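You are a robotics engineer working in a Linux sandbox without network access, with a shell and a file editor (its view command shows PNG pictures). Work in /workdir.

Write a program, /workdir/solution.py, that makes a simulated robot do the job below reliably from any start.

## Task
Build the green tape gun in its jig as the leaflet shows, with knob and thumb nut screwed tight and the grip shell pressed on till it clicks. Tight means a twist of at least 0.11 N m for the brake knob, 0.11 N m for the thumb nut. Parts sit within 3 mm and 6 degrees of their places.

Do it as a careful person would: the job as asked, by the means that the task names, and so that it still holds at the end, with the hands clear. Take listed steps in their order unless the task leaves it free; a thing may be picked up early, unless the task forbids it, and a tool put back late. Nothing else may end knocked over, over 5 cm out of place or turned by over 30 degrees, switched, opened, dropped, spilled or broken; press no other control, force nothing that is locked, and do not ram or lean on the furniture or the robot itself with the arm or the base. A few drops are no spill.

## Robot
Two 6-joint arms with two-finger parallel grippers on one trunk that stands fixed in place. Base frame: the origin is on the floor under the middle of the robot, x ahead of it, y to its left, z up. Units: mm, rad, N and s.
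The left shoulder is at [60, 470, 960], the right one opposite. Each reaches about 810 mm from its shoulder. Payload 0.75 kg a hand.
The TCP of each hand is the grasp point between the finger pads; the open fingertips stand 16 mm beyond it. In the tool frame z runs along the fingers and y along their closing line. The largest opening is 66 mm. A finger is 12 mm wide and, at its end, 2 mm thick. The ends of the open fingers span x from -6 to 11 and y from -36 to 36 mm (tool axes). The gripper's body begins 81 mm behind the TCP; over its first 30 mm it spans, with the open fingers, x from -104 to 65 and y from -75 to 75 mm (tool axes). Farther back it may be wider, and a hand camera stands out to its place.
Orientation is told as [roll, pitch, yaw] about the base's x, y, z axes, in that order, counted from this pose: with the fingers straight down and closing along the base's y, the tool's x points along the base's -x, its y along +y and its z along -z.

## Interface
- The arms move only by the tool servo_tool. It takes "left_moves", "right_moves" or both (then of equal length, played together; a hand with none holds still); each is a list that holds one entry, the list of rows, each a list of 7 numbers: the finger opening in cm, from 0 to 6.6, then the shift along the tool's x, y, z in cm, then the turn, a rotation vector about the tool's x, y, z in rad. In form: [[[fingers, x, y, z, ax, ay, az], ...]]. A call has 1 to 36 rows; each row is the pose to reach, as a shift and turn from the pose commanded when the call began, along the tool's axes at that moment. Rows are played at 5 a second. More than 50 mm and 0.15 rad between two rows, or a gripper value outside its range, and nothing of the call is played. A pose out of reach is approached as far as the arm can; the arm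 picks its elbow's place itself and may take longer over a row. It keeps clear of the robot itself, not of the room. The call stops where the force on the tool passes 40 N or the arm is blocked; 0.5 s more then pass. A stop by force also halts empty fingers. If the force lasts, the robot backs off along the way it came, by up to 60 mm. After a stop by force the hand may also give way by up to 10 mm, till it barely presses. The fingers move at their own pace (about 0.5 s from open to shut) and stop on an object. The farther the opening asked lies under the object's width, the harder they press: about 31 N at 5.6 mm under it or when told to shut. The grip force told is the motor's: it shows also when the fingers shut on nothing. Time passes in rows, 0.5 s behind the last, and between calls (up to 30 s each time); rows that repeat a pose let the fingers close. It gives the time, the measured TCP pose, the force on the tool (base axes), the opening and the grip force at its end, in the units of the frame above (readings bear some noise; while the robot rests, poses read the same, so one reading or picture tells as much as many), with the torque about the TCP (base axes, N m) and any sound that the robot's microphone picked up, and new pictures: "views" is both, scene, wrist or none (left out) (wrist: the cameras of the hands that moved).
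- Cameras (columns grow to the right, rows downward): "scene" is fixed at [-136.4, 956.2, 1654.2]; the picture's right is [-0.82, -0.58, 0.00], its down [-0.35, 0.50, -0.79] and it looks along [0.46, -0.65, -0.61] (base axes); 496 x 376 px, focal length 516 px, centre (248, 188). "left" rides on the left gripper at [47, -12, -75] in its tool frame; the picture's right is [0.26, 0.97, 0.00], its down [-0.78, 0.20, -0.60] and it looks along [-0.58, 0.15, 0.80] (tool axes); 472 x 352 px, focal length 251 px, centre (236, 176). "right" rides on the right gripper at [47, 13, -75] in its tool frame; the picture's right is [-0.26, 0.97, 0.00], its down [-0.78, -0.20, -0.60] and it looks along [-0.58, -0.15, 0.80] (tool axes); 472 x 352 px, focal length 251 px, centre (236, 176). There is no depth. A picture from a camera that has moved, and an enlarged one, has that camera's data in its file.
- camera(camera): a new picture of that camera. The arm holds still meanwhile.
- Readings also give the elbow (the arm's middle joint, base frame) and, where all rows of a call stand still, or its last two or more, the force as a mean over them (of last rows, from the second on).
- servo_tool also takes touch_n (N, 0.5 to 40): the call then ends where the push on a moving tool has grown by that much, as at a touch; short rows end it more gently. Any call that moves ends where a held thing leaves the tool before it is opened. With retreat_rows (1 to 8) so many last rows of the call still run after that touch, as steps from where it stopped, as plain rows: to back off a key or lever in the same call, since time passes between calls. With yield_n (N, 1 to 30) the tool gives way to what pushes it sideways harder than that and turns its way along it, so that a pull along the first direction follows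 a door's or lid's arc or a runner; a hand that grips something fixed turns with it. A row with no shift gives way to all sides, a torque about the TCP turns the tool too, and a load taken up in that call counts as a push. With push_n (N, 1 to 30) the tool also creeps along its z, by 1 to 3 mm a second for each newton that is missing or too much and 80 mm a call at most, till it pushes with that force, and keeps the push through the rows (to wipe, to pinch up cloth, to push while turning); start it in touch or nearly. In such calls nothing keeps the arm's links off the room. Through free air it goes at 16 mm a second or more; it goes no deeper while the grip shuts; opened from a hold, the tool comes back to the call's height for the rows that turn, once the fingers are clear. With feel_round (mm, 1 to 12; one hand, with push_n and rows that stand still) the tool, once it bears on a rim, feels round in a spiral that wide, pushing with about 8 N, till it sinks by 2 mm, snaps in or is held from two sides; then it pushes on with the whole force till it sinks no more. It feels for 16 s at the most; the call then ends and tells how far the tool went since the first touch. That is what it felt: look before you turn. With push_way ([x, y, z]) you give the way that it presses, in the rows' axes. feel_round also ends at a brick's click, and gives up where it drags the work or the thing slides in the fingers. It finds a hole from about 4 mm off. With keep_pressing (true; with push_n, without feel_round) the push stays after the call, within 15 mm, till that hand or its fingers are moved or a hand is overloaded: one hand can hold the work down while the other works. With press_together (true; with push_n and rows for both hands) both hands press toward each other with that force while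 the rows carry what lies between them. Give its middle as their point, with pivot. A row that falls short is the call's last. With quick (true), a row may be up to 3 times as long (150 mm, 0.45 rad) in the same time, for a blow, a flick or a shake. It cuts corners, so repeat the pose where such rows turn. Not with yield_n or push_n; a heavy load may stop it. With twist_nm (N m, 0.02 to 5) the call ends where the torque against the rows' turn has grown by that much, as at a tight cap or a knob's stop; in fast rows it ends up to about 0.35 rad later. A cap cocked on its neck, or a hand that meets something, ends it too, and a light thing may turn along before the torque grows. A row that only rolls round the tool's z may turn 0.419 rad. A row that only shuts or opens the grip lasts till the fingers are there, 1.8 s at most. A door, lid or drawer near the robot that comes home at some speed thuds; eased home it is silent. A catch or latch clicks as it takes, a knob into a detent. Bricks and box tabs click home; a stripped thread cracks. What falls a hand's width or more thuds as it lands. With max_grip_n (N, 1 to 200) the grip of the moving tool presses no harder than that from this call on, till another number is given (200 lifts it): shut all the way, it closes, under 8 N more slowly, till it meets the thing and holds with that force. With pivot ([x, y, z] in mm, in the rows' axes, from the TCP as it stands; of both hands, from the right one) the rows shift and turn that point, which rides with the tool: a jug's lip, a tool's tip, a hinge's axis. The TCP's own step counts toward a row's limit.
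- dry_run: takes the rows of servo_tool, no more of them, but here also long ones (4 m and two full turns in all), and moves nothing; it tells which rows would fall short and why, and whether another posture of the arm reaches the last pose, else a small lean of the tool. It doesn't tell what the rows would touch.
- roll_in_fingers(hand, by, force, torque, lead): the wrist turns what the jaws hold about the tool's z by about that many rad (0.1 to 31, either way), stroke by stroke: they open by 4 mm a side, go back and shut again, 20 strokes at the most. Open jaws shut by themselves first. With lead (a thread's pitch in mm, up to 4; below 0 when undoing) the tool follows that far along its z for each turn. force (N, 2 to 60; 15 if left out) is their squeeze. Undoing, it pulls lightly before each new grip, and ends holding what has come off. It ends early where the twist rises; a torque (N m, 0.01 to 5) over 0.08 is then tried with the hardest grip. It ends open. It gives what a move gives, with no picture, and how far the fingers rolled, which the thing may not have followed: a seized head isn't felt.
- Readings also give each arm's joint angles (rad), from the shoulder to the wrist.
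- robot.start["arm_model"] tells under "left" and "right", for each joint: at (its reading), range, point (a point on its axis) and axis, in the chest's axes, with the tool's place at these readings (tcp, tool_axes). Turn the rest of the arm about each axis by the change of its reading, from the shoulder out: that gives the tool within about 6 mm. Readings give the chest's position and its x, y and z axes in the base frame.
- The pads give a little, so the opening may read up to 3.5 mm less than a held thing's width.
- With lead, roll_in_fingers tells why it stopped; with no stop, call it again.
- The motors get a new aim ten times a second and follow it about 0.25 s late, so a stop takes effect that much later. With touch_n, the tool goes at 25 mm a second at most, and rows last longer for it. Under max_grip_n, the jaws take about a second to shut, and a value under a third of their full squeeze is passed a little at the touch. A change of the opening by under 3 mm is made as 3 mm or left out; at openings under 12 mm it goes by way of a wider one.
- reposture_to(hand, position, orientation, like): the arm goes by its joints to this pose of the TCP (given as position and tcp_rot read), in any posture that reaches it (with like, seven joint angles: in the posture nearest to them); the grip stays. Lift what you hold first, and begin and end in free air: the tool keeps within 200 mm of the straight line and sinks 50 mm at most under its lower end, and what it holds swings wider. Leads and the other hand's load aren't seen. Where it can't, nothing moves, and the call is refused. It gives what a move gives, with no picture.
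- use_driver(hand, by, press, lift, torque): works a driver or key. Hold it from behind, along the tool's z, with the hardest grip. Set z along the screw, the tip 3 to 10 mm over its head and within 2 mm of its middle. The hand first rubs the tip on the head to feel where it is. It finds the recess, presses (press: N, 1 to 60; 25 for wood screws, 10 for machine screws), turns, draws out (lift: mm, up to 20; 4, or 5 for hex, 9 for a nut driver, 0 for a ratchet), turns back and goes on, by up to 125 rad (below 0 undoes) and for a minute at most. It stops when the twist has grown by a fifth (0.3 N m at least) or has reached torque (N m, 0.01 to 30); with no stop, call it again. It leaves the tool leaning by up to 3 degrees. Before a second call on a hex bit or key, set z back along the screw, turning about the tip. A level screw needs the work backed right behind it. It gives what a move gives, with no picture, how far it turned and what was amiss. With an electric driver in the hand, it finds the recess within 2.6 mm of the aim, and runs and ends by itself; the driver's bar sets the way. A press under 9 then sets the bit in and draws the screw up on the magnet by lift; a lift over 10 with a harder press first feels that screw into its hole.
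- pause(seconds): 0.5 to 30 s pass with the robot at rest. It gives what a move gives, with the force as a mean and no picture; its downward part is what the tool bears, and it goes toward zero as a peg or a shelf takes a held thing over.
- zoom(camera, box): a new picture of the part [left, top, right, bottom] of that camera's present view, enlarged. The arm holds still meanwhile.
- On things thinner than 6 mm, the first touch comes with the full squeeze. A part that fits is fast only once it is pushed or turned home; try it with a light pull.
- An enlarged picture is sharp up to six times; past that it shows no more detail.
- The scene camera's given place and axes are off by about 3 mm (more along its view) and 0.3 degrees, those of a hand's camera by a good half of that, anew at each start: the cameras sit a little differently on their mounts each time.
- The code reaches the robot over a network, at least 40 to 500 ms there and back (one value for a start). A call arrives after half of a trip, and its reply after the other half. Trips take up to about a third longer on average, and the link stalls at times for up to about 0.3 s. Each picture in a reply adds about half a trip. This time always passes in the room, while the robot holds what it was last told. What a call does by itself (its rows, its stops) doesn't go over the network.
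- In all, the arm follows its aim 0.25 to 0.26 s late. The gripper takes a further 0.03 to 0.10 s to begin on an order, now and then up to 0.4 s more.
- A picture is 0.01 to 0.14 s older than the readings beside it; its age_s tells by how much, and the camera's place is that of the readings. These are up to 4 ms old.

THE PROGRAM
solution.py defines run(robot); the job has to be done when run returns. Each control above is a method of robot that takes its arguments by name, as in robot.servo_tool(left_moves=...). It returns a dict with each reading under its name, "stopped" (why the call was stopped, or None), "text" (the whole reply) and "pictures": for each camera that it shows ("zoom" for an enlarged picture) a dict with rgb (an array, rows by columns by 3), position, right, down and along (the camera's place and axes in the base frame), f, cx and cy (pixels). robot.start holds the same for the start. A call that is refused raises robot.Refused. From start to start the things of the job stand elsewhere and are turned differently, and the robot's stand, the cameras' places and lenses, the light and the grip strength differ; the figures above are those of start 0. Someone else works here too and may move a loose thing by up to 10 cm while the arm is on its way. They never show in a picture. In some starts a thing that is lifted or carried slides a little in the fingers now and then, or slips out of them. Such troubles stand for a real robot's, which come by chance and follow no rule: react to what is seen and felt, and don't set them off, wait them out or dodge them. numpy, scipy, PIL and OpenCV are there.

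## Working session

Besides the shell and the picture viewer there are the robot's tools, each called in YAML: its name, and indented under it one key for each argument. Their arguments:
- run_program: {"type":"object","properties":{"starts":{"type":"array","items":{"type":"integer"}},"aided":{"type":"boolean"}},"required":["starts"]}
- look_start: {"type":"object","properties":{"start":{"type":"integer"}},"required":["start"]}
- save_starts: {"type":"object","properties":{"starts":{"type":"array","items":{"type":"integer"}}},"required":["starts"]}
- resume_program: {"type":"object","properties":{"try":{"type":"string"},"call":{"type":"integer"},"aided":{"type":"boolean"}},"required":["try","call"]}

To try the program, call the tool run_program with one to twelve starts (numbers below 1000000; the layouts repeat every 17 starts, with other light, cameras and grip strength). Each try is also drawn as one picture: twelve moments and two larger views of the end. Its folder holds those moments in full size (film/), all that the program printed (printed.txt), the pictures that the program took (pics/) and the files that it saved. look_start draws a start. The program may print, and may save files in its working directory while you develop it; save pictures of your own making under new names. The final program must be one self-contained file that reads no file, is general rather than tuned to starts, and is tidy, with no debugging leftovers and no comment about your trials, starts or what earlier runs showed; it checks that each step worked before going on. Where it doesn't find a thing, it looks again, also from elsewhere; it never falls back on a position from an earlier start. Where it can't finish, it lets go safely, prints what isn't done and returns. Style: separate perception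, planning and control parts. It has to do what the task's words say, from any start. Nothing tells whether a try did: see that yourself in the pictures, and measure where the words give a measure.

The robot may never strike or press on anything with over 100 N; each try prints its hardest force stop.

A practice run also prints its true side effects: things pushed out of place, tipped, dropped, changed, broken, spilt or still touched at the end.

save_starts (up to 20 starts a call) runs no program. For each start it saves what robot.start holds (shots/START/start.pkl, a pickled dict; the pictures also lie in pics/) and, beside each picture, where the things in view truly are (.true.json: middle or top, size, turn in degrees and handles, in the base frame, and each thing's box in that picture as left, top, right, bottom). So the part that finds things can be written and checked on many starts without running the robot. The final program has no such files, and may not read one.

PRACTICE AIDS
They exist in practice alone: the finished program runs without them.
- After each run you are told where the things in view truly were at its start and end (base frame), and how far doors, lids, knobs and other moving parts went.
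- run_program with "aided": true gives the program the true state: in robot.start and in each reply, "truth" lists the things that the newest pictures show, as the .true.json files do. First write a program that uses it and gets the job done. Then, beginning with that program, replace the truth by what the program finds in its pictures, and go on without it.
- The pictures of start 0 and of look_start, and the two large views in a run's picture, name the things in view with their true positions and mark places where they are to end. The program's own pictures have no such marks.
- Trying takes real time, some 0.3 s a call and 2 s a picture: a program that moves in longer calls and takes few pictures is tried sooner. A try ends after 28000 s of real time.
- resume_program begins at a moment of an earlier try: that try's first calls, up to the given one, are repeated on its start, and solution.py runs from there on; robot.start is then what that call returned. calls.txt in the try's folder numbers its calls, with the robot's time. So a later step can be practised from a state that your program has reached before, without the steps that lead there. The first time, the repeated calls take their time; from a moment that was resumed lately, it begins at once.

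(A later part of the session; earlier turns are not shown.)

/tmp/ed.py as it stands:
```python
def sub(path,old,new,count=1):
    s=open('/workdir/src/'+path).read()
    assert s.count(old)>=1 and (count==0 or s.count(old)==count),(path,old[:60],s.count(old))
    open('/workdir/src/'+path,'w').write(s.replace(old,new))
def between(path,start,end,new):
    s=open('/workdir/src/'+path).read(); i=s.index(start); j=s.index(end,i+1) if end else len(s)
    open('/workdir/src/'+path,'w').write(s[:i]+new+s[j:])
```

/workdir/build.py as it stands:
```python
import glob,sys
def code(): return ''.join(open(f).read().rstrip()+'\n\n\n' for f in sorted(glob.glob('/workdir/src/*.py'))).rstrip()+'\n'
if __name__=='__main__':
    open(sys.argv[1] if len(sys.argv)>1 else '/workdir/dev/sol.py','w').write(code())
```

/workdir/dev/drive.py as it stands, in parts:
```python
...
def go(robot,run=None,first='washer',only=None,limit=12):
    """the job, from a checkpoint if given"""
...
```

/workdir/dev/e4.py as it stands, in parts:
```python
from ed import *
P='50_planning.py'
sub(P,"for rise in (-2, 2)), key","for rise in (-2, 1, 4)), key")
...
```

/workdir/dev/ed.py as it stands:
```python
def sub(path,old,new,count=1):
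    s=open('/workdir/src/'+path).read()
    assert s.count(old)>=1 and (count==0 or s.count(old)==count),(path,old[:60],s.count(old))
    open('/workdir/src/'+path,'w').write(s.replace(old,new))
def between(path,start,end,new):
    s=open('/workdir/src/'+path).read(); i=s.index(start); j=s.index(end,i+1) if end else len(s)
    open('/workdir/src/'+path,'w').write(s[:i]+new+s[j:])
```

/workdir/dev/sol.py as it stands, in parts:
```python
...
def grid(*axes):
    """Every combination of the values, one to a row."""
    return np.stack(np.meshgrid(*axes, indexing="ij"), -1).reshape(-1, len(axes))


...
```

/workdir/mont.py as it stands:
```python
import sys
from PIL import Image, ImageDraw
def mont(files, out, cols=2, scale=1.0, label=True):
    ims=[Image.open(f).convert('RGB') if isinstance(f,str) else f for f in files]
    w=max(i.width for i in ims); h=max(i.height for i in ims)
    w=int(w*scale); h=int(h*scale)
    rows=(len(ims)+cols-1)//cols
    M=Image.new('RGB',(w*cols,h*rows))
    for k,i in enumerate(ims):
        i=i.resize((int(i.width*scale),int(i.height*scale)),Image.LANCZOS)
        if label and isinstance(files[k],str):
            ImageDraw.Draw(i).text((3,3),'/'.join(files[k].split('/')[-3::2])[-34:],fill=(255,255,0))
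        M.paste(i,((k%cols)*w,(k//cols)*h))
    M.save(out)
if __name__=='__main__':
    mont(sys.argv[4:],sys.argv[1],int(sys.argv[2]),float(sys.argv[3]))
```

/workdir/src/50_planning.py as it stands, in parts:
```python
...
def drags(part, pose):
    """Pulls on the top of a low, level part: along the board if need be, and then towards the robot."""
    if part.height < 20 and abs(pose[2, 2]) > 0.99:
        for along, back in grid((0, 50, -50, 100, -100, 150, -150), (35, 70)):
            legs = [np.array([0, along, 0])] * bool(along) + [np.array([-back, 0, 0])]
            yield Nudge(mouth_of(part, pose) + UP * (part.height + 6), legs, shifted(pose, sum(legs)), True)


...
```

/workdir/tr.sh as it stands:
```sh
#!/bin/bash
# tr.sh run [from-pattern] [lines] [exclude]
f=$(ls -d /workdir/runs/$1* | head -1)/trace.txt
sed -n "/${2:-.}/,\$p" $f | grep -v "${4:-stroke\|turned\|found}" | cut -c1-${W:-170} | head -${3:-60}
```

```bash
cd /workdir/dev; python3 - <<'E'
from ed import *
sub('50_planning.py','grid((0, 50, -50, 100, -100, 150, -150), (35, 70))','grid(range(-200, 201, 50), (35, 70))')
E
cd ..; python3 build.py; cat > solution.py <<'E'
import sys
sys.path.insert(0,'/workdir/dev')
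from drive import *
def run(robot):
    go(robot,limit=20)
E
```

```text
(no output)
```

run_program:
  starts: [52,56,61,59]
  aided: true

```text
start 52: the program ran to its end; ended at 1959 s after 837 calls; force stops 0; side effects: none; picture: runs/026_start52/film.png
truly, at the start (base frame, mm): felt washer middle [480.0, 125.0, 765.0], turned -90.0 degrees; tape hub middle [379.0, 100.0, 770.0], turned -76.0 degrees; red tape roll middle [692.0, 273.0, 774.0], turned -171.0 degrees; rubber roller middle [492.0, -235.0, 780.0], turned -96.0 degrees; guide roller middle [557.0, -212.0, 780.0], turned -115.0 degrees; tape wiper middle [528.0, -381.0, 759.0], turned -111.0 degrees; cheek plate middle [580.0, -305.0, 765.0], turned -90.0 degrees; brake knob middle [575.0, 109.0, 762.0], turned -15.0 degrees; thumb nut middle [393.0, -13.0, 746.0], turned -29.0 degrees; grip shell middle [692.0, -360.0, 759.0], turned 102.0 degrees; tape gun board middle [555.0, -50.0, 757.0], turned -90.0 degrees; tape gun frame middle [564.0, -61.0, 793.0], turned -90.0 degrees
truly, at the end (base frame, mm): tape hub middle [601.0, 25.0, 791.0], turned -127.0 degrees; red tape roll middle [602.0, 25.0, 788.0], turned 170.0 degrees; rubber roller middle [523.0, -25.0, 783.0], turned 27.0 degrees; guide roller middle [539.0, -56.0, 783.0], turned -165.0 degrees; tape wiper middle [499.0, 22.0, 783.0], turned -64.0 degrees; cheek plate middle [523.0, -25.0, 812.0], turned 118.0 degrees; brake knob middle [601.0, 25.0, 830.0], turned 28.0 degrees; thumb nut middle [523.0, -25.0, 822.0], turned -68.0 degrees; grip shell middle [597.0, -123.0, 790.0], turned -90.0 degrees
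truly, parts that move: orange gun brake knob turns from 0 (shut) to 180 (open) degrees: 0 at the start, 0 to 0 on the way, 0 at the end; orange gun hub turns from 0 (shut) to 360 (open) degrees: -0 at the start, -0 to -0 on the way, -0 at the end; orange gun tape guide turns from 0 (shut) to 38 (open) degrees: -0.2 at the start, -0.2 to -0.2 on the way, -0.2 at the end; first clear tape length turns from 0 (shut) to 140 (open) degrees: -0 at the start, -0 to -0 on the way, -0 at the end; second clear tape length turns from 0 (shut) to 140 (open) degrees: 0 at the start, 0 to 0 on the way, 0 at the end; orange gun roller turns from 0 (shut) to 360 (open) degrees: -0 at the start, -0 to -0 on the way, -0 at the end
LEFT [] calls 837 cpu 279

start 56: the program ran to its end; ended at 1719 s after 779 calls; force stops 0; side effects: none; picture: runs/026_start56/film.png
truly, at the start (base frame, mm): felt washer middle [430.0, 225.0, 765.0], turned -90.0 degrees; tape hub middle [362.0, 389.0, 782.0], turned -152.0 degrees; red tape roll middle [622.0, 387.0, 775.0], turned 175.0 degrees; rubber roller middle [631.0, -113.0, 780.0], turned 163.0 degrees; guide roller middle [519.0, -111.0, 780.0], turned -34.0 degrees; tape wiper middle [563.0, -313.0, 765.0], turned -24.0 degrees; cheek plate middle [530.0, -205.0, 765.0], turned -90.0 degrees; brake knob middle [619.0, 234.0, 762.0], turned 17.0 degrees; thumb nut middle [340.0, 189.0, 746.0], turned -112.0 degrees; grip shell middle [646.0, -242.0, 757.0], turned -84.0 degrees; tape gun board middle [505.0, 50.0, 757.0], turned -90.0 degrees; tape gun frame middle [514.0, 39.0, 793.0], turned -90.0 degrees
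truly, at the end (base frame, mm): tape hub middle [550.0, 124.0, 791.0], turned 46.0 degrees; red tape roll middle [550.0, 124.0, 788.0], turned 143.0 degrees; rubber roller middle [472.0, 75.0, 783.0], turned -46.0 degrees; guide roller middle [488.0, 44.0, 783.0], turned -42.0 degrees; tape wiper middle [447.0, 123.0, 783.0], turned -63.0 degrees; cheek plate middle [472.0, 75.0, 812.0], turned 117.0 degrees; brake knob middle [551.0, 124.0, 830.0], turned -1.0 degrees; thumb nut middle [472.0, 75.0, 822.0], turned 160.0 degrees; grip shell middle [545.0, -24.0, 790.0], turned -91.0 degrees
truly, parts that move: orange gun brake knob turns from 0 (shut) to 180 (open) degrees: 0 at the start, 0 to 0 on the way, 0 at the end; orange gun hub turns from 0 (shut) to 360 (open) degrees: -0 at the start, -0 to -0 on the way, -0 at the end; orange gun tape guide turns from 0 (shut) to 38 (open) degrees: -0.2 at the start, -0.2 to -0.2 on the way, -0.2 at the end; orange gun roller turns from 0 (shut) to 360 (open) degrees: -0 at the start, -0 to -0 on the way, -0 at the end; first clear tape length turns from 0 (shut) to 140 (open) degrees: 0 at the start, 0 to 0 on the way, 0 at the end; second clear tape length turns from 0 (shut) to 140 (open) degrees: 0 at the start, 0 to 0 on the way, 0 at the end
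nut: the fingers missed it
LEFT [] calls 779 cpu 246

start 61: the program ran to its end; ended at 1675 s after 753 calls; force stops 0; side effects: gun nut on the floor; gun cheek is still touched; picture: runs/026_start61/film.png
truly, at the start (base frame, mm): felt washer middle [480.0, 225.0, 765.0], turned -90.0 degrees; tape hub middle [495.0, 325.0, 784.0], turned -90.0 degrees; red tape roll middle [633.0, 357.0, 778.0], turned 143.0 degrees; rubber roller middle [551.0, -113.0, 780.0], turned -137.0 degrees; guide roller middle [659.0, -129.0, 780.0], turned -20.0 degrees; tape wiper middle [681.0, -251.0, 759.0], turned 87.0 degrees; cheek plate middle [580.0, -205.0, 765.0], turned -90.0 degrees; brake knob middle [607.0, 225.0, 762.0], turned -172.0 degrees; thumb nut middle [459.0, -234.0, 760.0], turned -3.0 degrees; grip shell middle [502.0, -313.0, 755.0], turned -1.0 degrees; tape gun board middle [555.0, 50.0, 757.0], turned -90.0 degrees; tape gun frame middle [564.0, 39.0, 793.0], turned -90.0 degrees
truly, at the end (base frame, mm): tape hub middle [600.0, 125.0, 791.0], turned -149.0 degrees; red tape roll middle [600.0, 125.0, 788.0], turned 129.0 degrees; rubber roller middle [522.0, 74.0, 783.0], turned -1.0 degrees; guide roller middle [539.0, 44.0, 783.0], turned -27.0 degrees; tape wiper middle [497.0, 122.0, 783.0], turned -64.0 degrees; cheek plate middle [522.0, 75.0, 812.0], turned 119.0 degrees; brake knob middle [600.0, 125.0, 830.0], turned -162.0 degrees; grip shell middle [502.0, -314.0, 755.0], turned 0.0 degrees; tape gun board middle [555.0, 50.0, 757.0], turned -90.0 degrees; tape gun frame middle [564.0, 39.0, 793.0], turned -90.0 degrees; tape gun leaflet middle [808.0, 41.0, 873.0], turned -90.0 degrees; orange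 tape gun middle [828.0, -332.0, 782.0], turned -8.0 degrees
truly, parts that move: orange gun brake knob turns from 0 (shut) to 180 (open) degrees: 0 at the start, 0 to 0 on the way, 0 at the end; orange gun hub turns from 0 (shut) to 360 (open) degrees: -0 at the start, -0 to -0 on the way, -0 at the end; orange gun tape guide turns from 0 (shut) to 38 (open) degrees: -0.2 at the start, -0.2 to -0.2 on the way, -0.2 at the end; orange gun roller turns from 0 (shut) to 360 (open) degrees: -0 at the start, -0 to -0 on the way, -0 at the end; first clear tape length turns from 0 (shut) to 140 (open) degrees: -0 at the start, -0 to -0 on the way, -0 at the end; second clear tape length turns from 0 (shut) to 140 (open) degrees: 0 at the start, 0 to 0 on the way, 0 at the end
guide: no hand can take it as it seems to lie
nut: the other hand could not take it over
nut: the arm was stopped (stopped in row 7 (right hand): the arm was blocked (hand on the other arm); the commanded pose is now the measured one)
nut: the arm was stopped (stopped in row 7 (right hand): the arm was blocked (hand on the other arm); the commanded pose is now the measured one)
nut: the arm was stopped (stopped in row 6 (right hand): the arm was blocked (hand on the other arm); the commanded pose is now the measured one)
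nut: the arm was stopped (stopped in row 6 (right hand): the arm was blocked (hand on the other arm); the commanded pose is now the measured one)
nut: the arm was stopped (stopped in row 6 (right hand): the arm was blocked (hand on the other arm); the commanded pose is now the measured one)
nut: slipped out of the fingers
nut: no hand can take it as it seems to lie
nut: not where it was
nut: the fingers missed it
nut: the fingers missed it
nut: the fingers missed it
nut: not where it was
LEFT ['nut', 'shell'] calls 753 cpu 316

start 59: the program ran to its end; ended at 1597 s after 707 calls; force stops 0; side effects: none; picture: runs/026_start59/film.png
truly, at the start (base frame, mm): felt washer middle [430.0, 275.0, 765.0], turned -90.0 degrees; tape hub middle [403.0, 435.0, 784.0], turned -72.0 degrees; red tape roll middle [548.0, 427.0, 778.0], turned -137.0 degrees; rubber roller middle [593.0, -64.0, 780.0], turned 73.0 degrees; guide roller middle [552.0, -80.0, 780.0], turned 14.0 degrees; tape wiper middle [454.0, -229.0, 761.0], turned -85.0 degrees; cheek plate middle [530.0, -155.0, 765.0], turned -90.0 degrees; brake knob middle [510.0, 278.0, 762.0], turned -90.0 degrees; thumb nut middle [384.0, 157.0, 760.0], turned -69.0 degrees; grip shell middle [632.0, -229.0, 761.0], turned 131.0 degrees; tape gun board middle [505.0, 100.0, 757.0], turned -90.0 degrees; tape gun frame middle [514.0, 89.0, 793.0], turned -90.0 degrees
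truly, at the end (base frame, mm): tape hub middle [550.0, 175.0, 791.0], turned -10.0 degrees; red tape roll middle [550.0, 175.0, 788.0], turned -138.0 degrees; rubber roller middle [472.0, 125.0, 783.0], turned 23.0 degrees; guide roller middle [488.0, 95.0, 783.0], turned 73.0 degrees; tape wiper middle [447.0, 173.0, 783.0], turned -63.0 degrees; cheek plate middle [472.0, 125.0, 812.0], turned 118.0 degrees; brake knob middle [550.0, 175.0, 830.0], turned -77.0 degrees; thumb nut middle [472.0, 125.0, 822.0], turned -80.0 degrees; grip shell middle [545.0, 27.0, 790.0], turned -90.0 degrees
truly, parts that move: first clear tape length turns from 0 (shut) to 140 (open) degrees: -0 at the start, -0 to -0 on the way, -0 at the end; orange gun brake knob turns from 0 (shut) to 180 (open) degrees: 0 at the start, 0 to 0 on the way, 0 at the end; orange gun hub turns from 0 (shut) to 360 (open) degrees: -0 at the start, -0 to -0 on the way, -0 at the end; orange gun tape guide turns from 0 (shut) to 38 (open) degrees: -0.2 at the start, -0.2 to -0.2 on the way, -0.2 at the end; orange gun roller turns from 0 (shut) to 360 (open) degrees: -0 at the start, -0 to -0 on the way, -0 at the end; second clear tape length turns from 0 (shut) to 140 (open) degrees: 0 at the start, 0 to 0 on the way, 0 at the end; third clear tape length turns from 0 (shut) to 140 (open) degrees: 0 at the start, 0 to 0 on the way, 0 at the end
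LEFT [] calls 707 cpu 273
```

```bash
cd /workdir; ./odd.py 026_start5; ./tr.sh 026_start61 "checkpoint nut" 50
```

```text
##### 026_start52
[122 245s] unregistered left [0. 0.] [50.7 354.6 121. ]
[133 261s] unregistered left [0. 0.] [63.3 356.5 121.8]
[138 276s] unregistered left [0. 0.] [-26.7 130. 157.8]
[144 283s] unregistered left [0. 0.] [-24.6 129.3 159.8]
[151 291s] unregistered left [0. 0.] [-25.2 129.7 147.3]
<196 servo_tool> the left tool went since the first touch: [-0.2, 0.3, -2.3]
[396 920s] lower rubber 9 [-0.7 -0.6 2.1] [0.7 0.1 3.9]
[415 956s] at grasp wiper right [-1.7 0.4 -0.8] 2.2 1.3
[420 960s] move wiper right hand over
[491 1082s] move cheek right hand over
[516 1127s] unregistered right [0. 0.] [-148.4 8.8 136.1]
[558 1217s] move nut left hand over
[687 1625s] seen shell v59 sup 0.72 sc 4.0 [146.5 -309.4 -0.4] t 22 ([138, -309, 4], 24, 101) n2
[689 1639s] unregistered right [0. 0.] [67.3 -340.9 92.8]
[689 1639s] seen shell v60 sup 0.68 sc 2.7 [143.3 -312.8 -0.5] t 22 ([138, -309, 4], 24, 101) n1
[698 1656s] unregistered right [0. 0.] [54.8 -324.9 91.8]
[701 1668s] seen shell v62 sup 0.78 sc 5.1 [133.3 -288.2 7.8] t 31 ([137, -289, 4], 31, 95) n2
[704 1680s] seen shell v63 sup 0.83 sc 5.5 [132.2 -288.6 7.7] t 32 ([137, -289, 4], 31, 95) n2
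[747 1778s] seen shell v69 sup 0.80 sc 7.8 [102.3 -405.4 -3.4] t 1 ([103, -403, -7], 0, 49) n2
[754 1789s] unregistered right [0. 0.] [52.3 -440.8 117.5]
[754 1789s] move shell right set down
[796 1878s] lower shell 9 [-0.9 -0.6 0.9] [3.2 2.5 9.1]
<801 servo_tool> the right tool went since the first touch: [0.9, 1.4, -2.8]
[811 1913s] lower shell 9 [0.2 0.6 3.8] [-0.7 -0.1 13.3]
!! LEFT [] calls 837 cpu 279
was48/28 hub145/74 rol229/118 kno306/164 gui738/297 rub840/354 wip930/408 che1050/478 nut1171/541 she1603/682 1950
##### 026_start56
[31 80s] seen washer v1 sup 0.74 sc 8.4 [-76.4 177.3 13.4] t 0 ([-75, 175, 11], 0, -90) n2
[129 251s] unregistered left [0. 0.] [48.1 349.8 148.7]
[139 267s] at grasp roll left [3.3 0.9 1.3] 0.9 0.0
[143 270s] unregistered left [0. 0.] [51.2 352. 147.4]
[143 270s] held roll v13 sup 0.78 sc 4.5 [115.8 338.1 57.1] t 12 ([114, 337, 59], 13, 172) n1 in [4.3 -45.2 22.3] w 12.4
[343 793s] move rubber right hand over
[349 814s] unregistered left [0. 0.] [-128.3 14.9 157.6]
[358 825s] unregistered left [0. 0.] [-113.9 -25.7 164.8]
[407 912s] seen wiper v37 sup 0.70 sc 6.4 [60.7 -363.8 6.4] t 1 ([58, -363, 11], 3, -24) n2
[415 922s] held wiper v38 sup 0.75 sc 6.1 [62.5 -364.9 47. ] t 2 ([59, -363, 51], 3, -24) n2 in [25.6 -0.1 20.8] w 13.3
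[415 922s] move wiper right hand over
[472 1023s] seen wiper v43 sup 0.60 sc 3.3 [-57.4 73.7 29.3] t 179 ([-57, 73, 29], 180, -62) n4
[487 1063s] move cheek right hand over
[504 1094s] unregistered right [0. 0.] [-104.2 -88.3 144.5]
<633 servo_tool> stopped in row 25 (left hand): the held thing left the tool; the commanded pose is now the measured one
!! nut: the fingers missed it
[719 1621s] held shell v65 sup 0.60 sc 2.6 [90.8 -440.9 33.3] t 3 ([88, -441, 32], 0, -101) n1 in [7.8 2.1 13.6] w 32.2
[744 1663s] lower shell 9 [-0.2 -0.2 0.6] [6.2 4.9 9.6]
[754 1676s] lower shell 9 [0.6 0.8 4.3] [-2.9 -2.7 10.3]
!! LEFT [] calls 779 cpu 246
was47/28 hub142/77 rol229/125 kno311/174 gui669/272 rub756/324 wip892/402 che1023/472 nut1139/533 she1507/672 1710
##### 026_start59
[119 240s] unregistered left [0. 0.] [-27.7 341.5 151.9]
[131 258s] unregistered left [0. 0.] [-21.7 344.1 155.4]
<191 servo_tool> the left tool went since the first touch: [1.5, -0.1, -0.1]
<259 servo_tool> right hand out of reach, approached as far as the arm can: row 26 (row 26: the arm can't take that pose
[321 716s] seen rubber v30 sup 0.25 sc -12.1 [89.9 -162.5 27.8] t 0 ([71, -229, 26], 0, 47) n2
[338 754s] move rubber right hand over
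[413 897s] at grasp wiper right [1.6 1.6 0.4] 2.3 1.3
[418 901s] held wiper v40 sup 0.67 sc 2.1 [-49.9 -326.1 43.7] t 94 ([-52, -329, 47], 90, -87) n2 in [-17.7 -2. 13.4] w 51.1
[418 901s] move wiper right
[432 948s] at grasp wiper right [-1. -0.8 -0. ] 2.6 1.3
[437 952s] move wiper right
[449 996s] at grasp wiper right [1.1 -0.3 1.1] 3.3 1.5
[454 1000s] move wiper right hand over
[461 1021s] offered wiper v47 sup 0.68 sc 5.5 [-31. -151.1 179.5] t 88 ([-33, -145, 181], 91, -130) n2 in [4.8 18.5 18. ] w 13.0
[513 1118s] move cheek right hand over
[531 1153s] unregistered right [0. 0.] [-111.7 -133.8 135.9]
[662 1516s] at grasp shell right [0.6 -0.6 0.1] 6.3 1.5
[675 1541s] held shell v67 sup 0.60 sc 3.8 [38.8 -74.9 41.2] t 0 ([39, -75, 41], 1, -90) n4 in [-28.4 0.4 44.4] w 32.4
[684 1552s] held shell v68 sup 0.53 sc 3.5 [39.5 -73.3 36.8] t 1 ([40, -74, 37], 0, -90) n4 in [-27.5 1.2 43.1] w 32.4
!! LEFT [] calls 707 cpu 273
was47/28 hub141/74 rol221/115 kno299/162 gui608/265 rub699/316 wip865/400 che1084/502 nut1195/555 she1484/653 1588
== checkpoint nut call 544 cpu 183 ([555.0, 50.0], -90.0)
[549 1178s] seen nut v52 sup 0.75 sc 6.9 [ -95.4 -282.6    5.3] tilt 0 ([-96, -284, 6], 0, -3) n2
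[552 1184s] at grasp nut right [-1.  -0.3  0.4] 2.5 0.5
[554 1186s] shut nut 23.2 24
[557 1188s] held nut v53 sup 0.75 sc 5.5 [ -92.6 -282.6   46.4] tilt 1 ([-93, -285, 47], 0, -4) n2 in [ 4.7  0.9 16.7] w 23.0
[557 1188s] move nut right hand over
[562 1202s] offered nut v54 sup 0.70 sc 4.2 [-67.8  31.8 182.5] tilt 63 ([-69, 31, 184], 63, -31) n2 in [ 3.9 -0.4 17.1] w 23.0
[565 1208s] at grasp nut left [-0.3  0.2 -0.5]
[567 1214s] shut nut 31.5 24
[573 1223s] unregistered right [0. 0.] [-114.6  -44.6  141.8]
[573 1223s] held nut v55 sup 0.76 sc 5.0 [-69.   33.2 184.5] tilt 63 ([-69, 30, 183], 63, -31) n2 in [ 3.9 -0.4 17.1] w 22.8
!! nut: the other hand could not take it over
[573 1223s] move nut right hand over
[578 1232s] offered nut v56 sup 0.71 sc 4.1 [-67.7  32.9 186.2] tilt 64 ([-69, 32, 187], 63, -32) n2 in [ 4.  -0.4 16.8] w 22.8
[581 1238s] at grasp nut left [-0.8 -0.8  0.2]
[583 1245s] shut nut 30.6 24
   <584 servo_tool> heard: thud, thud, thud, thud
[589 1254s] unregistered left [0. 0.] [-115.4   15.1  269.8]
[591 1254s] unregistered right [0. 0.] [-147.5  -77.   146.1]
[591 1254s] held nut v57 sup 0.00 sc -inf [-53.   43.7 176.4] tilt 119 ([-1047, -1217, -742], 90, 35) n4 in [ 4.4  0.1 11.6] w 30.6
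   <592 servo_tool> stopped in row 7 (right hand): the arm was blocked (hand on the other arm); the commanded pose is now the measured one
!! nut: the arm was stopped (stopped in row 7 (right hand): the arm was blocked (hand on the other arm); the commanded pose is now the measured one)
[592 1259s] move nut left seat
   <594 servo_tool> stopped in row 7 (right hand): the arm was blocked (hand on the other arm); the commanded pose is now the measured one
!! nut: the arm was stopped (stopped in row 7 (right hand): the arm was blocked (hand on the other arm); the commanded pose is now the measured one)
[594 1262s] move nut left seat
   <596 servo_tool> stopped in row 6 (right hand): the arm was blocked (hand on the other arm); the commanded pose is now the measured one
!! nut: the arm was stopped (stopped in row 6 (right hand): the arm was blocked (hand on the other arm); the commanded pose is now the measured one)
[596 1265s] move nut left seat
   <598 servo_tool> stopped in row 6 (right hand): the arm was blocked (hand on the other arm); the commanded pose is now the measured one
!! nut: the arm was stopped (stopped in row 6 (right hand): the arm was blocked (hand on the other arm); the commanded pose is now the measured one)
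[598 1268s] move nut left seat
   <600 servo_tool> stopped in row 6 (right hand): the arm was blocked (hand on the other arm); the commanded pose is now the measured one
!! nut: the arm was stopped (stopped in row 6 (right hand): the arm was blocked (hand on the other arm); the commanded pose is now the measured one)
[600 1270s] move nut left seat
   <603 servo_tool> left hand out of reach, approached as far as the arm can: row 19 (row 19: joint 6 at its end (1 is at the shoulder); short by 2.0 mm and 0.052 rad)
!! nut: slipped out of the fingers
[639 1369s] seen nut v58 sup 0.85 sc 0.3 [-38.1  59.3   9.3] tilt 90 ([-1047, -1217, -742], 90, 35) n2
!! nut: no hand can take it as it seems to lie
[669 1454s] seen nut v59 sup 0.42 sc -1.9 [-122.2  333.4    6.2] tilt 90 ([-1047, -1217, -742], 90, 35) n2
[671 1454s] far left [5.5 0.2] [-103.6  282.9  135.8]
[671 1454s] seen nut v60 sup 0.32 sc -3.7 [-122.6  335.1    3.3] tilt 86 ([-1047, -1217, -742], 90, 35) n2
!! nut: not where it was
[701 1525s] seen nut v61 sup 0.57 sc 1.3 [-57.8  73.1  27. ] tilt 90 ([-1047, -1217, -742], 90, 35) n2
[706 1536s] at grasp nut left [ 0.8 -0.8  0.7] 3.8 1.0
[708 1539s] shut nut 0.8 12
!! nut: the fingers missed it
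[714 1558s] seen nut v62 sup 0.62 sc 0.8 [-61.   72.   29.4] tilt 91 ([-1047, -1217, -742], 90, 35) n2
[717 1568s] seen nut v63 sup 0.60 sc 0.6 [-62.4  74.1  29.8] tilt 90 ([-1047, -1217, -742], 90, 35) n2
[719 1574s] at grasp nut left [-1.4 -0.   0.5] 4.3 1.0
```

```bash
cd /workdir; python3 mont.py /tmp/m.png 3 1 runs/026_start61/v054*.jpg runs/026_start61/v055a*.jpg runs/026_start61/v057a*.jpg runs/026_start61/v057c*.jpg runs/026_start52/*offered_nut*b_*.jpg runs/026_start52/*b_offered_nut.jpg 2>&1 | tail -1; ./tr.sh 026_start52 "checkpoint nut" 14;  ./tr.sh 026_start56 "checkpoint nut" 200 found | tail -n +12 | head -70 | cut -c1-120 | grep -v stroke
```

```text
FileNotFoundError: [Errno 2] No such file or directory: 'runs/026_start52/*offered_nut*b_*.jpg'
== checkpoint nut call 541 cpu 152 ([556.0, -51.0], -90.0)
[545 1187s] far right [4.8 0.7] [-262.5   52.7   94.6]
[545 1187s] seen nut v50 sup 0.73 sc 8.3 [-164.5   37.8   -6.9] tilt 179 ([-163, 38, -8], 180, -29) n2
[549 1204s] seen nut v51 sup 0.77 sc 10.4 [-163.4   37.9   -7.4] tilt 180 ([-163, 38, -8], 180, -29) n2
[553 1212s] at grasp nut left [ 1.1  0.7 -0.4] 1.6 0.5
[555 1214s] shut nut 23.0 24
[558 1217s] held nut v52 sup 0.74 sc 6.7 [-164.8   37.6   32.3] tilt 179 ([-165, 38, 30], 180, -29) n2 in [ 1.4  0.9 13.9] w 23.0
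[558 1217s] move nut left hand over
[564 1238s] offered nut v53 sup 0.76 sc 5.7 [-73.7  31.3 193.6] tilt 77 ([-75, 31, 194], 76, -155) n2 in [ 1.7  0.1 13.8] w 23.0
[567 1244s] at grasp nut right [ 0.6  0.  -0.6]
[569 1246s] shut nut 23.0 24
[575 1250s] held nut v54 sup 0.71 sc 6.3 [-75.2  29.7 194.2] tilt 77 ([-76, 30, 195], 77, -155) n4 in [ 5.1  1.  12.5] w 23.0
[577 1262s] move nut right seat
[585 1280s] held nut v55 sup 0.72 sc 4.0 [-35.1  25.1  81.2] tilt 0 ([-36, 24, 81], 1, -53) n4 in [ 5.  -0.2 11. ] w 23.0
[572 1209s] held nut v56 sup 0.68 sc 4.0 [-32.3  25.   78.1] tilt 1 ([-33, 25, 78], 1, 176) n4 in [ 5.1  0.  14.3] w 23.
[573 1213s] lower nut 0 [-0.   0.3  0.1] [-4.1  4.7  0.6]
[581 1218s] seen nut v57 sup 0.72 sc 6.7 [-32.4  25.9  74.4] tilt 0 ([-33, 25, 74], 0, 174) n4
[591 1250s] turned nut 139.9 23.2 [ 1.1 -1.4  2.5]
[593 1261s] turned nut 139.8 23.0 [-6.1  5.8 -1.2]
[595 1272s] turned nut 139.6 23.0 [ 1.4 -1.6  2.2]
[597 1282s] turned nut 139.5 23.2 [-7.1  6.5  1.1]
[599 1292s] turned nut 139.5 23.0 [-5.2  3.3  0.5]
[602 1306s] turned nut 139.7 23.2 [ 1.1 -0.6  3.2]
[605 1318s] turned nut 139.8 23.2 [-5.9  5.1  0.4]
[607 1328s] turned nut 139.8 22.9 [-8.1  7.7 -0.1]
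[609 1339s] turned nut 139.7 23.0 [-5.   4.7  1.6]
[611 1351s] turned nut 139.6 23.0 [-6.8  7.2 -0.3]
[613 1361s] turned nut 139.7 23.0 [-0.1 -0.6  3. ]
[615 1371s] turned nut 139.8 23.2 [-6.   4.2  0.7]
[617 1383s] turned nut 139.7 23.0 [-3.5  3.8  2.3]
[620 1395s] turned nut 139.7 23.0 [-5.7  5.9  0.7]
[622 1405s] turned nut 139.7 23.2 [-5.9  4.2  0.5]
[624 1416s] turned nut 118.5 23.2 [ 3.8 -2.1  1.9] stopped in row 19 (left hand): the torque grew by the amount asked; t
[628 1424s] turned nut 10.3 22.9 [ 3.5 -2.   0.9] stopped in row 6 (left hand): the torque grew by the amount asked; the
   <633 servo_tool> stopped in row 25 (left hand): the held thing left the tool; the commanded pose is now the measured 
[633 1438s] turned nut 69.4 0.0 [ 1.1 -1.5  0.7] stopped in row 25 (left hand): the held thing left the tool; the comma
!! nut: the fingers missed it
[643 1453s] seen nut v58 sup 0.73 sc 6.9 [-32.3  26.2  68.6] tilt 0 ([-33, 26, 68], 0, 160) n4
[651 1480s] turned nut 36.7 23.2 [ 5.4 -3.7  4.1] stopped in row 8 (left hand): the torque grew by the amount asked; the
[656 1486s] turned nut 2.8 22.9 [ 3.3 -3.1  2.7] stopped in row 5 (left hand): the torque grew by the amount asked; the
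[660 1491s] turned nut 3.8 22.9 [ 3.7 -3.5  4.2] stopped in row 5 (left hand): the torque grew by the amount asked; the
[672 1507s] seen nut v59 sup 0.77 sc 7.2 [-32.3  26.3  68.4] tilt 0 ([-33, 26, 68], 0, 160) n4
== checkpoint shell call 672 cpu 200 ([505.0, 50.0], -90.0)
[676 1527s] seen shell v60 sup 0.77 sc 9.2 [ 142.3 -292.3    3.6] tilt 26 ([142, -292, 2], 26, -85) n2
[682 1540s] nudged shell [array([60.7,  5.8,  0. ])] False [ 168.6 -247.     9.3] [-7.4 -3.9  1.2]
[688 1546s] seen shell v61 sup 0.68 sc 7.9 [ 154.8 -293.6   -6.1] tilt 4 ([154, -293, -7], 0, -93) n2
[691 1570s] seen shell v62 sup 0.72 sc 9.1 [ 155.8 -293.4   -7.4] tilt 2 ([154, -293, -7], 0, -93) n2
[701 1594s] nudged shell [array([   0, -150,    0]), array([-70,   0,   0])] True [  84.9 -443.4    5. ] [ 5.9 -0.3  2.5
[707 1600s] seen shell v63 sup 0.75 sc 10.7 [  90.1 -439.8   -6.3] tilt 2 ([88, -441, -7], 0, -101) n2
[710 1606s] seen shell v64 sup 0.74 sc 4.9 [  89.3 -440.2   -6.6] tilt 0 ([88, -441, -7], 0, -101) n2
[715 1617s] at grasp shell right [-1.1 -0.8 -0.1] 2.5 0.0
[717 1619s] shut shell 32.2 33
[719 1621s] held shell v65 sup 0.60 sc 2.6 [  90.8 -440.9   33.3] tilt 3 ([88, -441, 32], 0, -101) n1 in [ 7.8  2.1 13.6
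[719 1621s] move shell right seat
[725 1632s] held shell v66 sup 0.62 sc 4.9 [ 42.6 -70.   48.6] tilt 0 ([41, -71, 48], 3, -89) n3 in [ 7.7 -1.  12.1] w 3
[725 1632s] line up shell [-2.5 -3.2 -3.5] 2.0
[732 1642s] held shell v67 sup 0.63 sc 5.0 [ 41.4 -73.2  46.4] tilt 0 ([40, -74, 46], 3, -91) n3 in [ 8.4 -0.6 11.2] w 3
[732 1642s] line up shell [-1.5 -0.  -1.4] 0.2
[737 1653s] lower shell 0 [0.6 0.5 3.2] [-1.6 -1.   3.6]
[740 1658s] lower shell 3 [ 0.1 -0.1  2.1] [-5.1 -2.9  2.7]
[742 1661s] lower shell 6 [0.1 0.1 1.3] [-2.4 -1.3  4.7]
[744 1663s] lower shell 9 [-0.2 -0.2  0.6] [6.2 4.9 9.6]
[748 1664s] held shell v68 sup 0.63 sc 5.1 [ 40.2 -73.7  37.6] tilt 4 ([39, -74, 37], 0, -91) n3 in [ 8.4 -0.6 11.1] w 3
```

```bash
cd /workdir; python3 mont.py /tmp/m.png 3 1 runs/026_start61/v054*.jpg runs/026_start61/v055a*.jpg runs/026_start61/v057a*.jpg runs/026_start61/v057c*.jpg runs/026_start52/v053b*.jpg 2>&1 | tail -1; grep -n "^62[4-9]\|^63[0-4]" runs/026_start56/calls.txt | cut -c1-200
```

```text
624:624 1416.0 s servo_tool
625:625 1416.9 s servo_tool
626:626 1417.7 s reposture_to
627:627 1421.3 s servo_tool
628:628 1424.0 s servo_tool
629:629 1425.0 s servo_tool
630:630 1425.7 s reposture_to
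631:631 1427.1 s servo_tool
632:632 1428.5 s servo_tool
633:633 1438.0 s servo_tool
634:634 1438.9 s servo_tool
```

View /tmp/m.png

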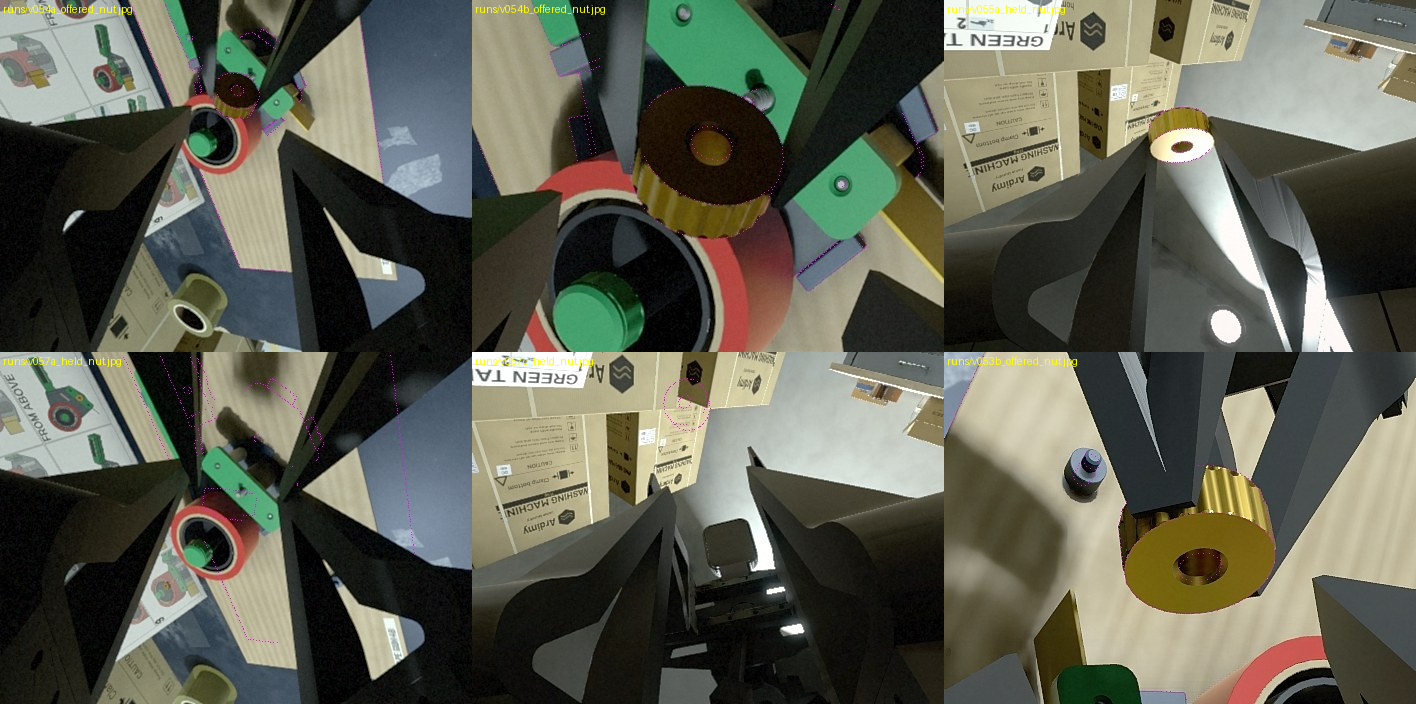

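```bash
cd /workdir; W=150 ./tr.sh 026_start52 "checkpoint shell" 48; grep "found guide" runs/026_start61/trace.txt; ./tr.sh 026_start61 "checkpoint guide" 8 "stroke"; ./odd.py 026_start61 | head -12
```

```text
== checkpoint shell call 682 cpu 181 ([556.0, -51.0], -90.0)
[687 1625s] seen shell v59 sup 0.72 sc 4.0 [ 146.5 -309.4   -0.4] tilt 22 ([138, -309, 4], 24, 101) n2
[689 1639s] unregistered right [0. 0.] [  67.3 -340.9   92.8]
[689 1639s] seen shell v60 sup 0.68 sc 2.7 [ 143.3 -312.8   -0.5] tilt 22 ([138, -309, 4], 24, 101) n1
[693 1651s] nudged shell [array([-10.3,  34.5,   0. ])] False [ 150.9 -355.3    5.3] [ 5.7 -0.9 -0.5]
[698 1656s] unregistered right [0. 0.] [  54.8 -324.9   91.8]
[698 1656s] seen shell v61 sup 0.82 sc 4.8 [ 137.7 -290.4    4.2] tilt 31 ([137, -289, 4], 31, 95) n1
[701 1668s] seen shell v62 sup 0.78 sc 5.1 [ 133.3 -288.2    7.8] tilt 31 ([137, -289, 4], 31, 95) n2
[704 1680s] seen shell v63 sup 0.83 sc 5.5 [ 132.2 -288.6    7.7] tilt 32 ([137, -289, 4], 31, 95) n2
[708 1690s] nudged shell [array([60.2,  9.8,  0. ])] False [ 156.3 -241.7   13.9] [-4.1 -1.2  1.1]
[714 1696s] seen shell v64 sup 0.76 sc 9.2 [ 156.8 -288.9   -6.1] tilt 0 ([156, -289, -7], 0, 84) n2
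[717 1710s] seen shell v65 sup 0.78 sc 10.4 [ 157.5 -290.    -6.8] tilt 0 ([156, -289, -7], 0, 84) n2
[722 1721s] nudged shell [array([ 4.6, 35.7,  0. ])] False [ 153.7 -321.9   -3.1] [-6.2 -1.3  1. ]
[728 1727s] seen shell v66 sup 0.75 sc 8.8 [ 159.4 -262.6   -6.6] tilt 0 ([159, -262, -7], 0, 87) n2
[731 1740s] seen shell v67 sup 0.72 sc 9.0 [ 159.6 -263.1   -6.8] tilt 0 ([159, -262, -7], 0, 87) n2
[738 1758s] nudged shell [array([   0, -150,    0]), array([-70,   0,   0])] True [  92.6 -414.3    3.9] [ 5.  -1.2  1.6]
[744 1764s] seen shell v68 sup 0.79 sc 9.8 [ 104.2 -403.3   -6.7] tilt 0 ([103, -403, -7], 0, 49) n2
[747 1778s] seen shell v69 sup 0.80 sc 7.8 [ 102.3 -405.4   -3.4] tilt 1 ([103, -403, -7], 0, 49) n2
[750 1784s] at grasp shell right [-0.4 -0.  -1.3] 1.8 0.0
[752 1787s] shut shell 32.0 33
[754 1789s] unregistered right [0. 0.] [  52.3 -440.8  117.5]
[754 1789s] held shell v70 sup 0.80 sc 6.9 [ 102.7 -404.1   29.9] tilt 3 ([102, -404, 31], 0, 49) n1 in [ 4.2  0.9 17.1] w 32.0
[754 1789s] move shell right set down
[759 1802s] held shell v71 sup 0.72 sc 5.9 [-106.7 -260.    38.9] tilt 4 ([-107, -260, 38], 3, 90) n3 in [ 3.2  0.6 18.7] w 32.0
[767 1822s] seen shell v72 sup 0.80 sc 9.2 [-106.3 -261.2    8.1] tilt 0 ([-106, -261, 7], 0, 90) n2
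[770 1828s] at grasp shell right [0.8 0.4 1.1] 1.2 0.0
[772 1830s] shut shell 32.2 33
[774 1832s] held shell v73 sup 0.79 sc 7.5 [-108.5 -262.7   46. ] tilt 5 ([-108, -262, 46], 0, 90) n1 in [ 2.2 -0.7 13.2] w 32.2
[774 1832s] move shell right seat
[781 1854s] held shell v74 sup 0.65 sc 5.3 [ 44.8 -73.7  45.7] tilt 2 ([43, -74, 45], 5, -90) n3 in [ 2.4  0.4 14.4] w 32.2
[781 1854s] line up shell [-4.3  0.1 -0.6] 2.5
[787 1861s] held shell v75 sup 0.67 sc 5.4 [ 40.4 -74.3  47.1] tilt 1 ([39, -74, 47], 3, -90) n3 in [ 2.3  0.7 13.8] w 32.2
[787 1861s] line up shell [ 0.4  0.9 -2. ] 0.8
[790 1868s] lower shell 0 [-0.1  0.   2.4] [-3.4 -1.1  3. ]
[793 1874s] lower shell 3 [-0.6  0.4  2.2] [-6.4 -1.5  2.5]
[794 1876s] lower shell 6 [-0.7 -0.3  1.4] [1.4 1.6 6.1]
[796 1878s] lower shell 9 [-0.9 -0.6  0.9] [3.2 2.5 9.1]
[800 1879s] held shell v76 sup 0.64 sc 4.6 [ 41.  -73.5  38.5] tilt 3 ([39, -73, 39], 2, -92) n3 in [ 2.3  0.5 14.1] w 32.2
   <801 servo_tool> the right tool went since the first touch: [0.9, 1.4, -2.8]
[804 1899s] held shell v77 sup 0.62 sc 4.5 [ 42.9 -71.6  36.7] tilt 4 ([41, -71, 37], 1, -90) n3 in [ 2.4  0.5 13.9] w 32.2
[806 1904s] lower shell 0 [0.2 0.6 4.8] [5.5 2.3 1.1]
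[809 1910s] lower shell 3 [-0.4  1.2  4.7] [-5.7 -2.1  3.6]
[810 1911s] lower shell 6 [0.1 0.7 3.9] [ 5.5  1.7 11.6]
[811 1913s] lower shell 9 [0.2 0.6 3.8] [-0.7 -0.1 13.3]
[820 1919s] seen shell v78 sup 0.62 sc 5.9 [ 43.1 -72.3  36.9] tilt 4 ([41, -72, 37], 0, -90) n4
[827 1940s] touch shell [2.  0.8 3.6] [-2.9 -2.4 -0.5]
[828 1942s] pushed shell 6 [1.9 0.6 2.8] [ 0.8  0.8 11.2]
[829 1944s] pushed shell 10 [ 1.8 -0.   2.5] [ 0.5 -0.2 14.5]
[28 47s] found guide [155.2  63.7   2.1]
[311 749s] found guide [ 104.3 -180.1   26.4]
== checkpoint guide call 282 cpu 100 ([555.0, 50.0], -90.0)
!! guide: no hand can take it as it seems to lie
[311 749s] found guide [ 104.3 -180.1   26.4]
[314 767s] seen guide v25 sup 0.65 sc 1.8 [ 101.3 -180.7   27.8] tilt 0 ([104, -179, 26], 0, -20) n2
[319 777s] at grasp guide right [-0.  -1.   0.6] 2.4 0.0
[321 779s] shut guide 12.9 14
[324 782s] held guide v26 sup 0.72 sc 2.3 [ 101.4 -181.    63.3] tilt 2 ([103, -180, 62], 1, -20) n2 in [14.7 -0.  19.1] w 12.9
[324 782s] move guide right seat
##### 026_start61
[39 93s] at grasp washer left [2.9 -2.9 2.4] 1.2 0.0
[131 247s] unregistered left [0. 0.] [-5.7 307.2 144.3]
[137 254s] held roll v14 sup 0.80 sc 4.5 [81.8 308.6 59.1] t 2 ([79, 307, 61], 1, 144) n1 in [8.4 -44. 25. ] w 12.5
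!! guide: no hand can take it as it seems to lie
[314 767s] seen guide v25 sup 0.65 sc 1.8 [101.3 -180.7 27.8] t 0 ([104, -179, 26], 0, -20) n2
[373 855s] move rubber right hand over
[430 957s] at grasp wiper right [-1.3 -0.3 1.1] 7.4 1.8
[435 962s] move wiper right hand over
[499 1078s] move cheek right hand over
[514 1113s] at grasp cheek left [1.7 -1.7 4.5]
[521 1118s] unregistered right [0. 0.] [-144.5 -84. 142.4]
```

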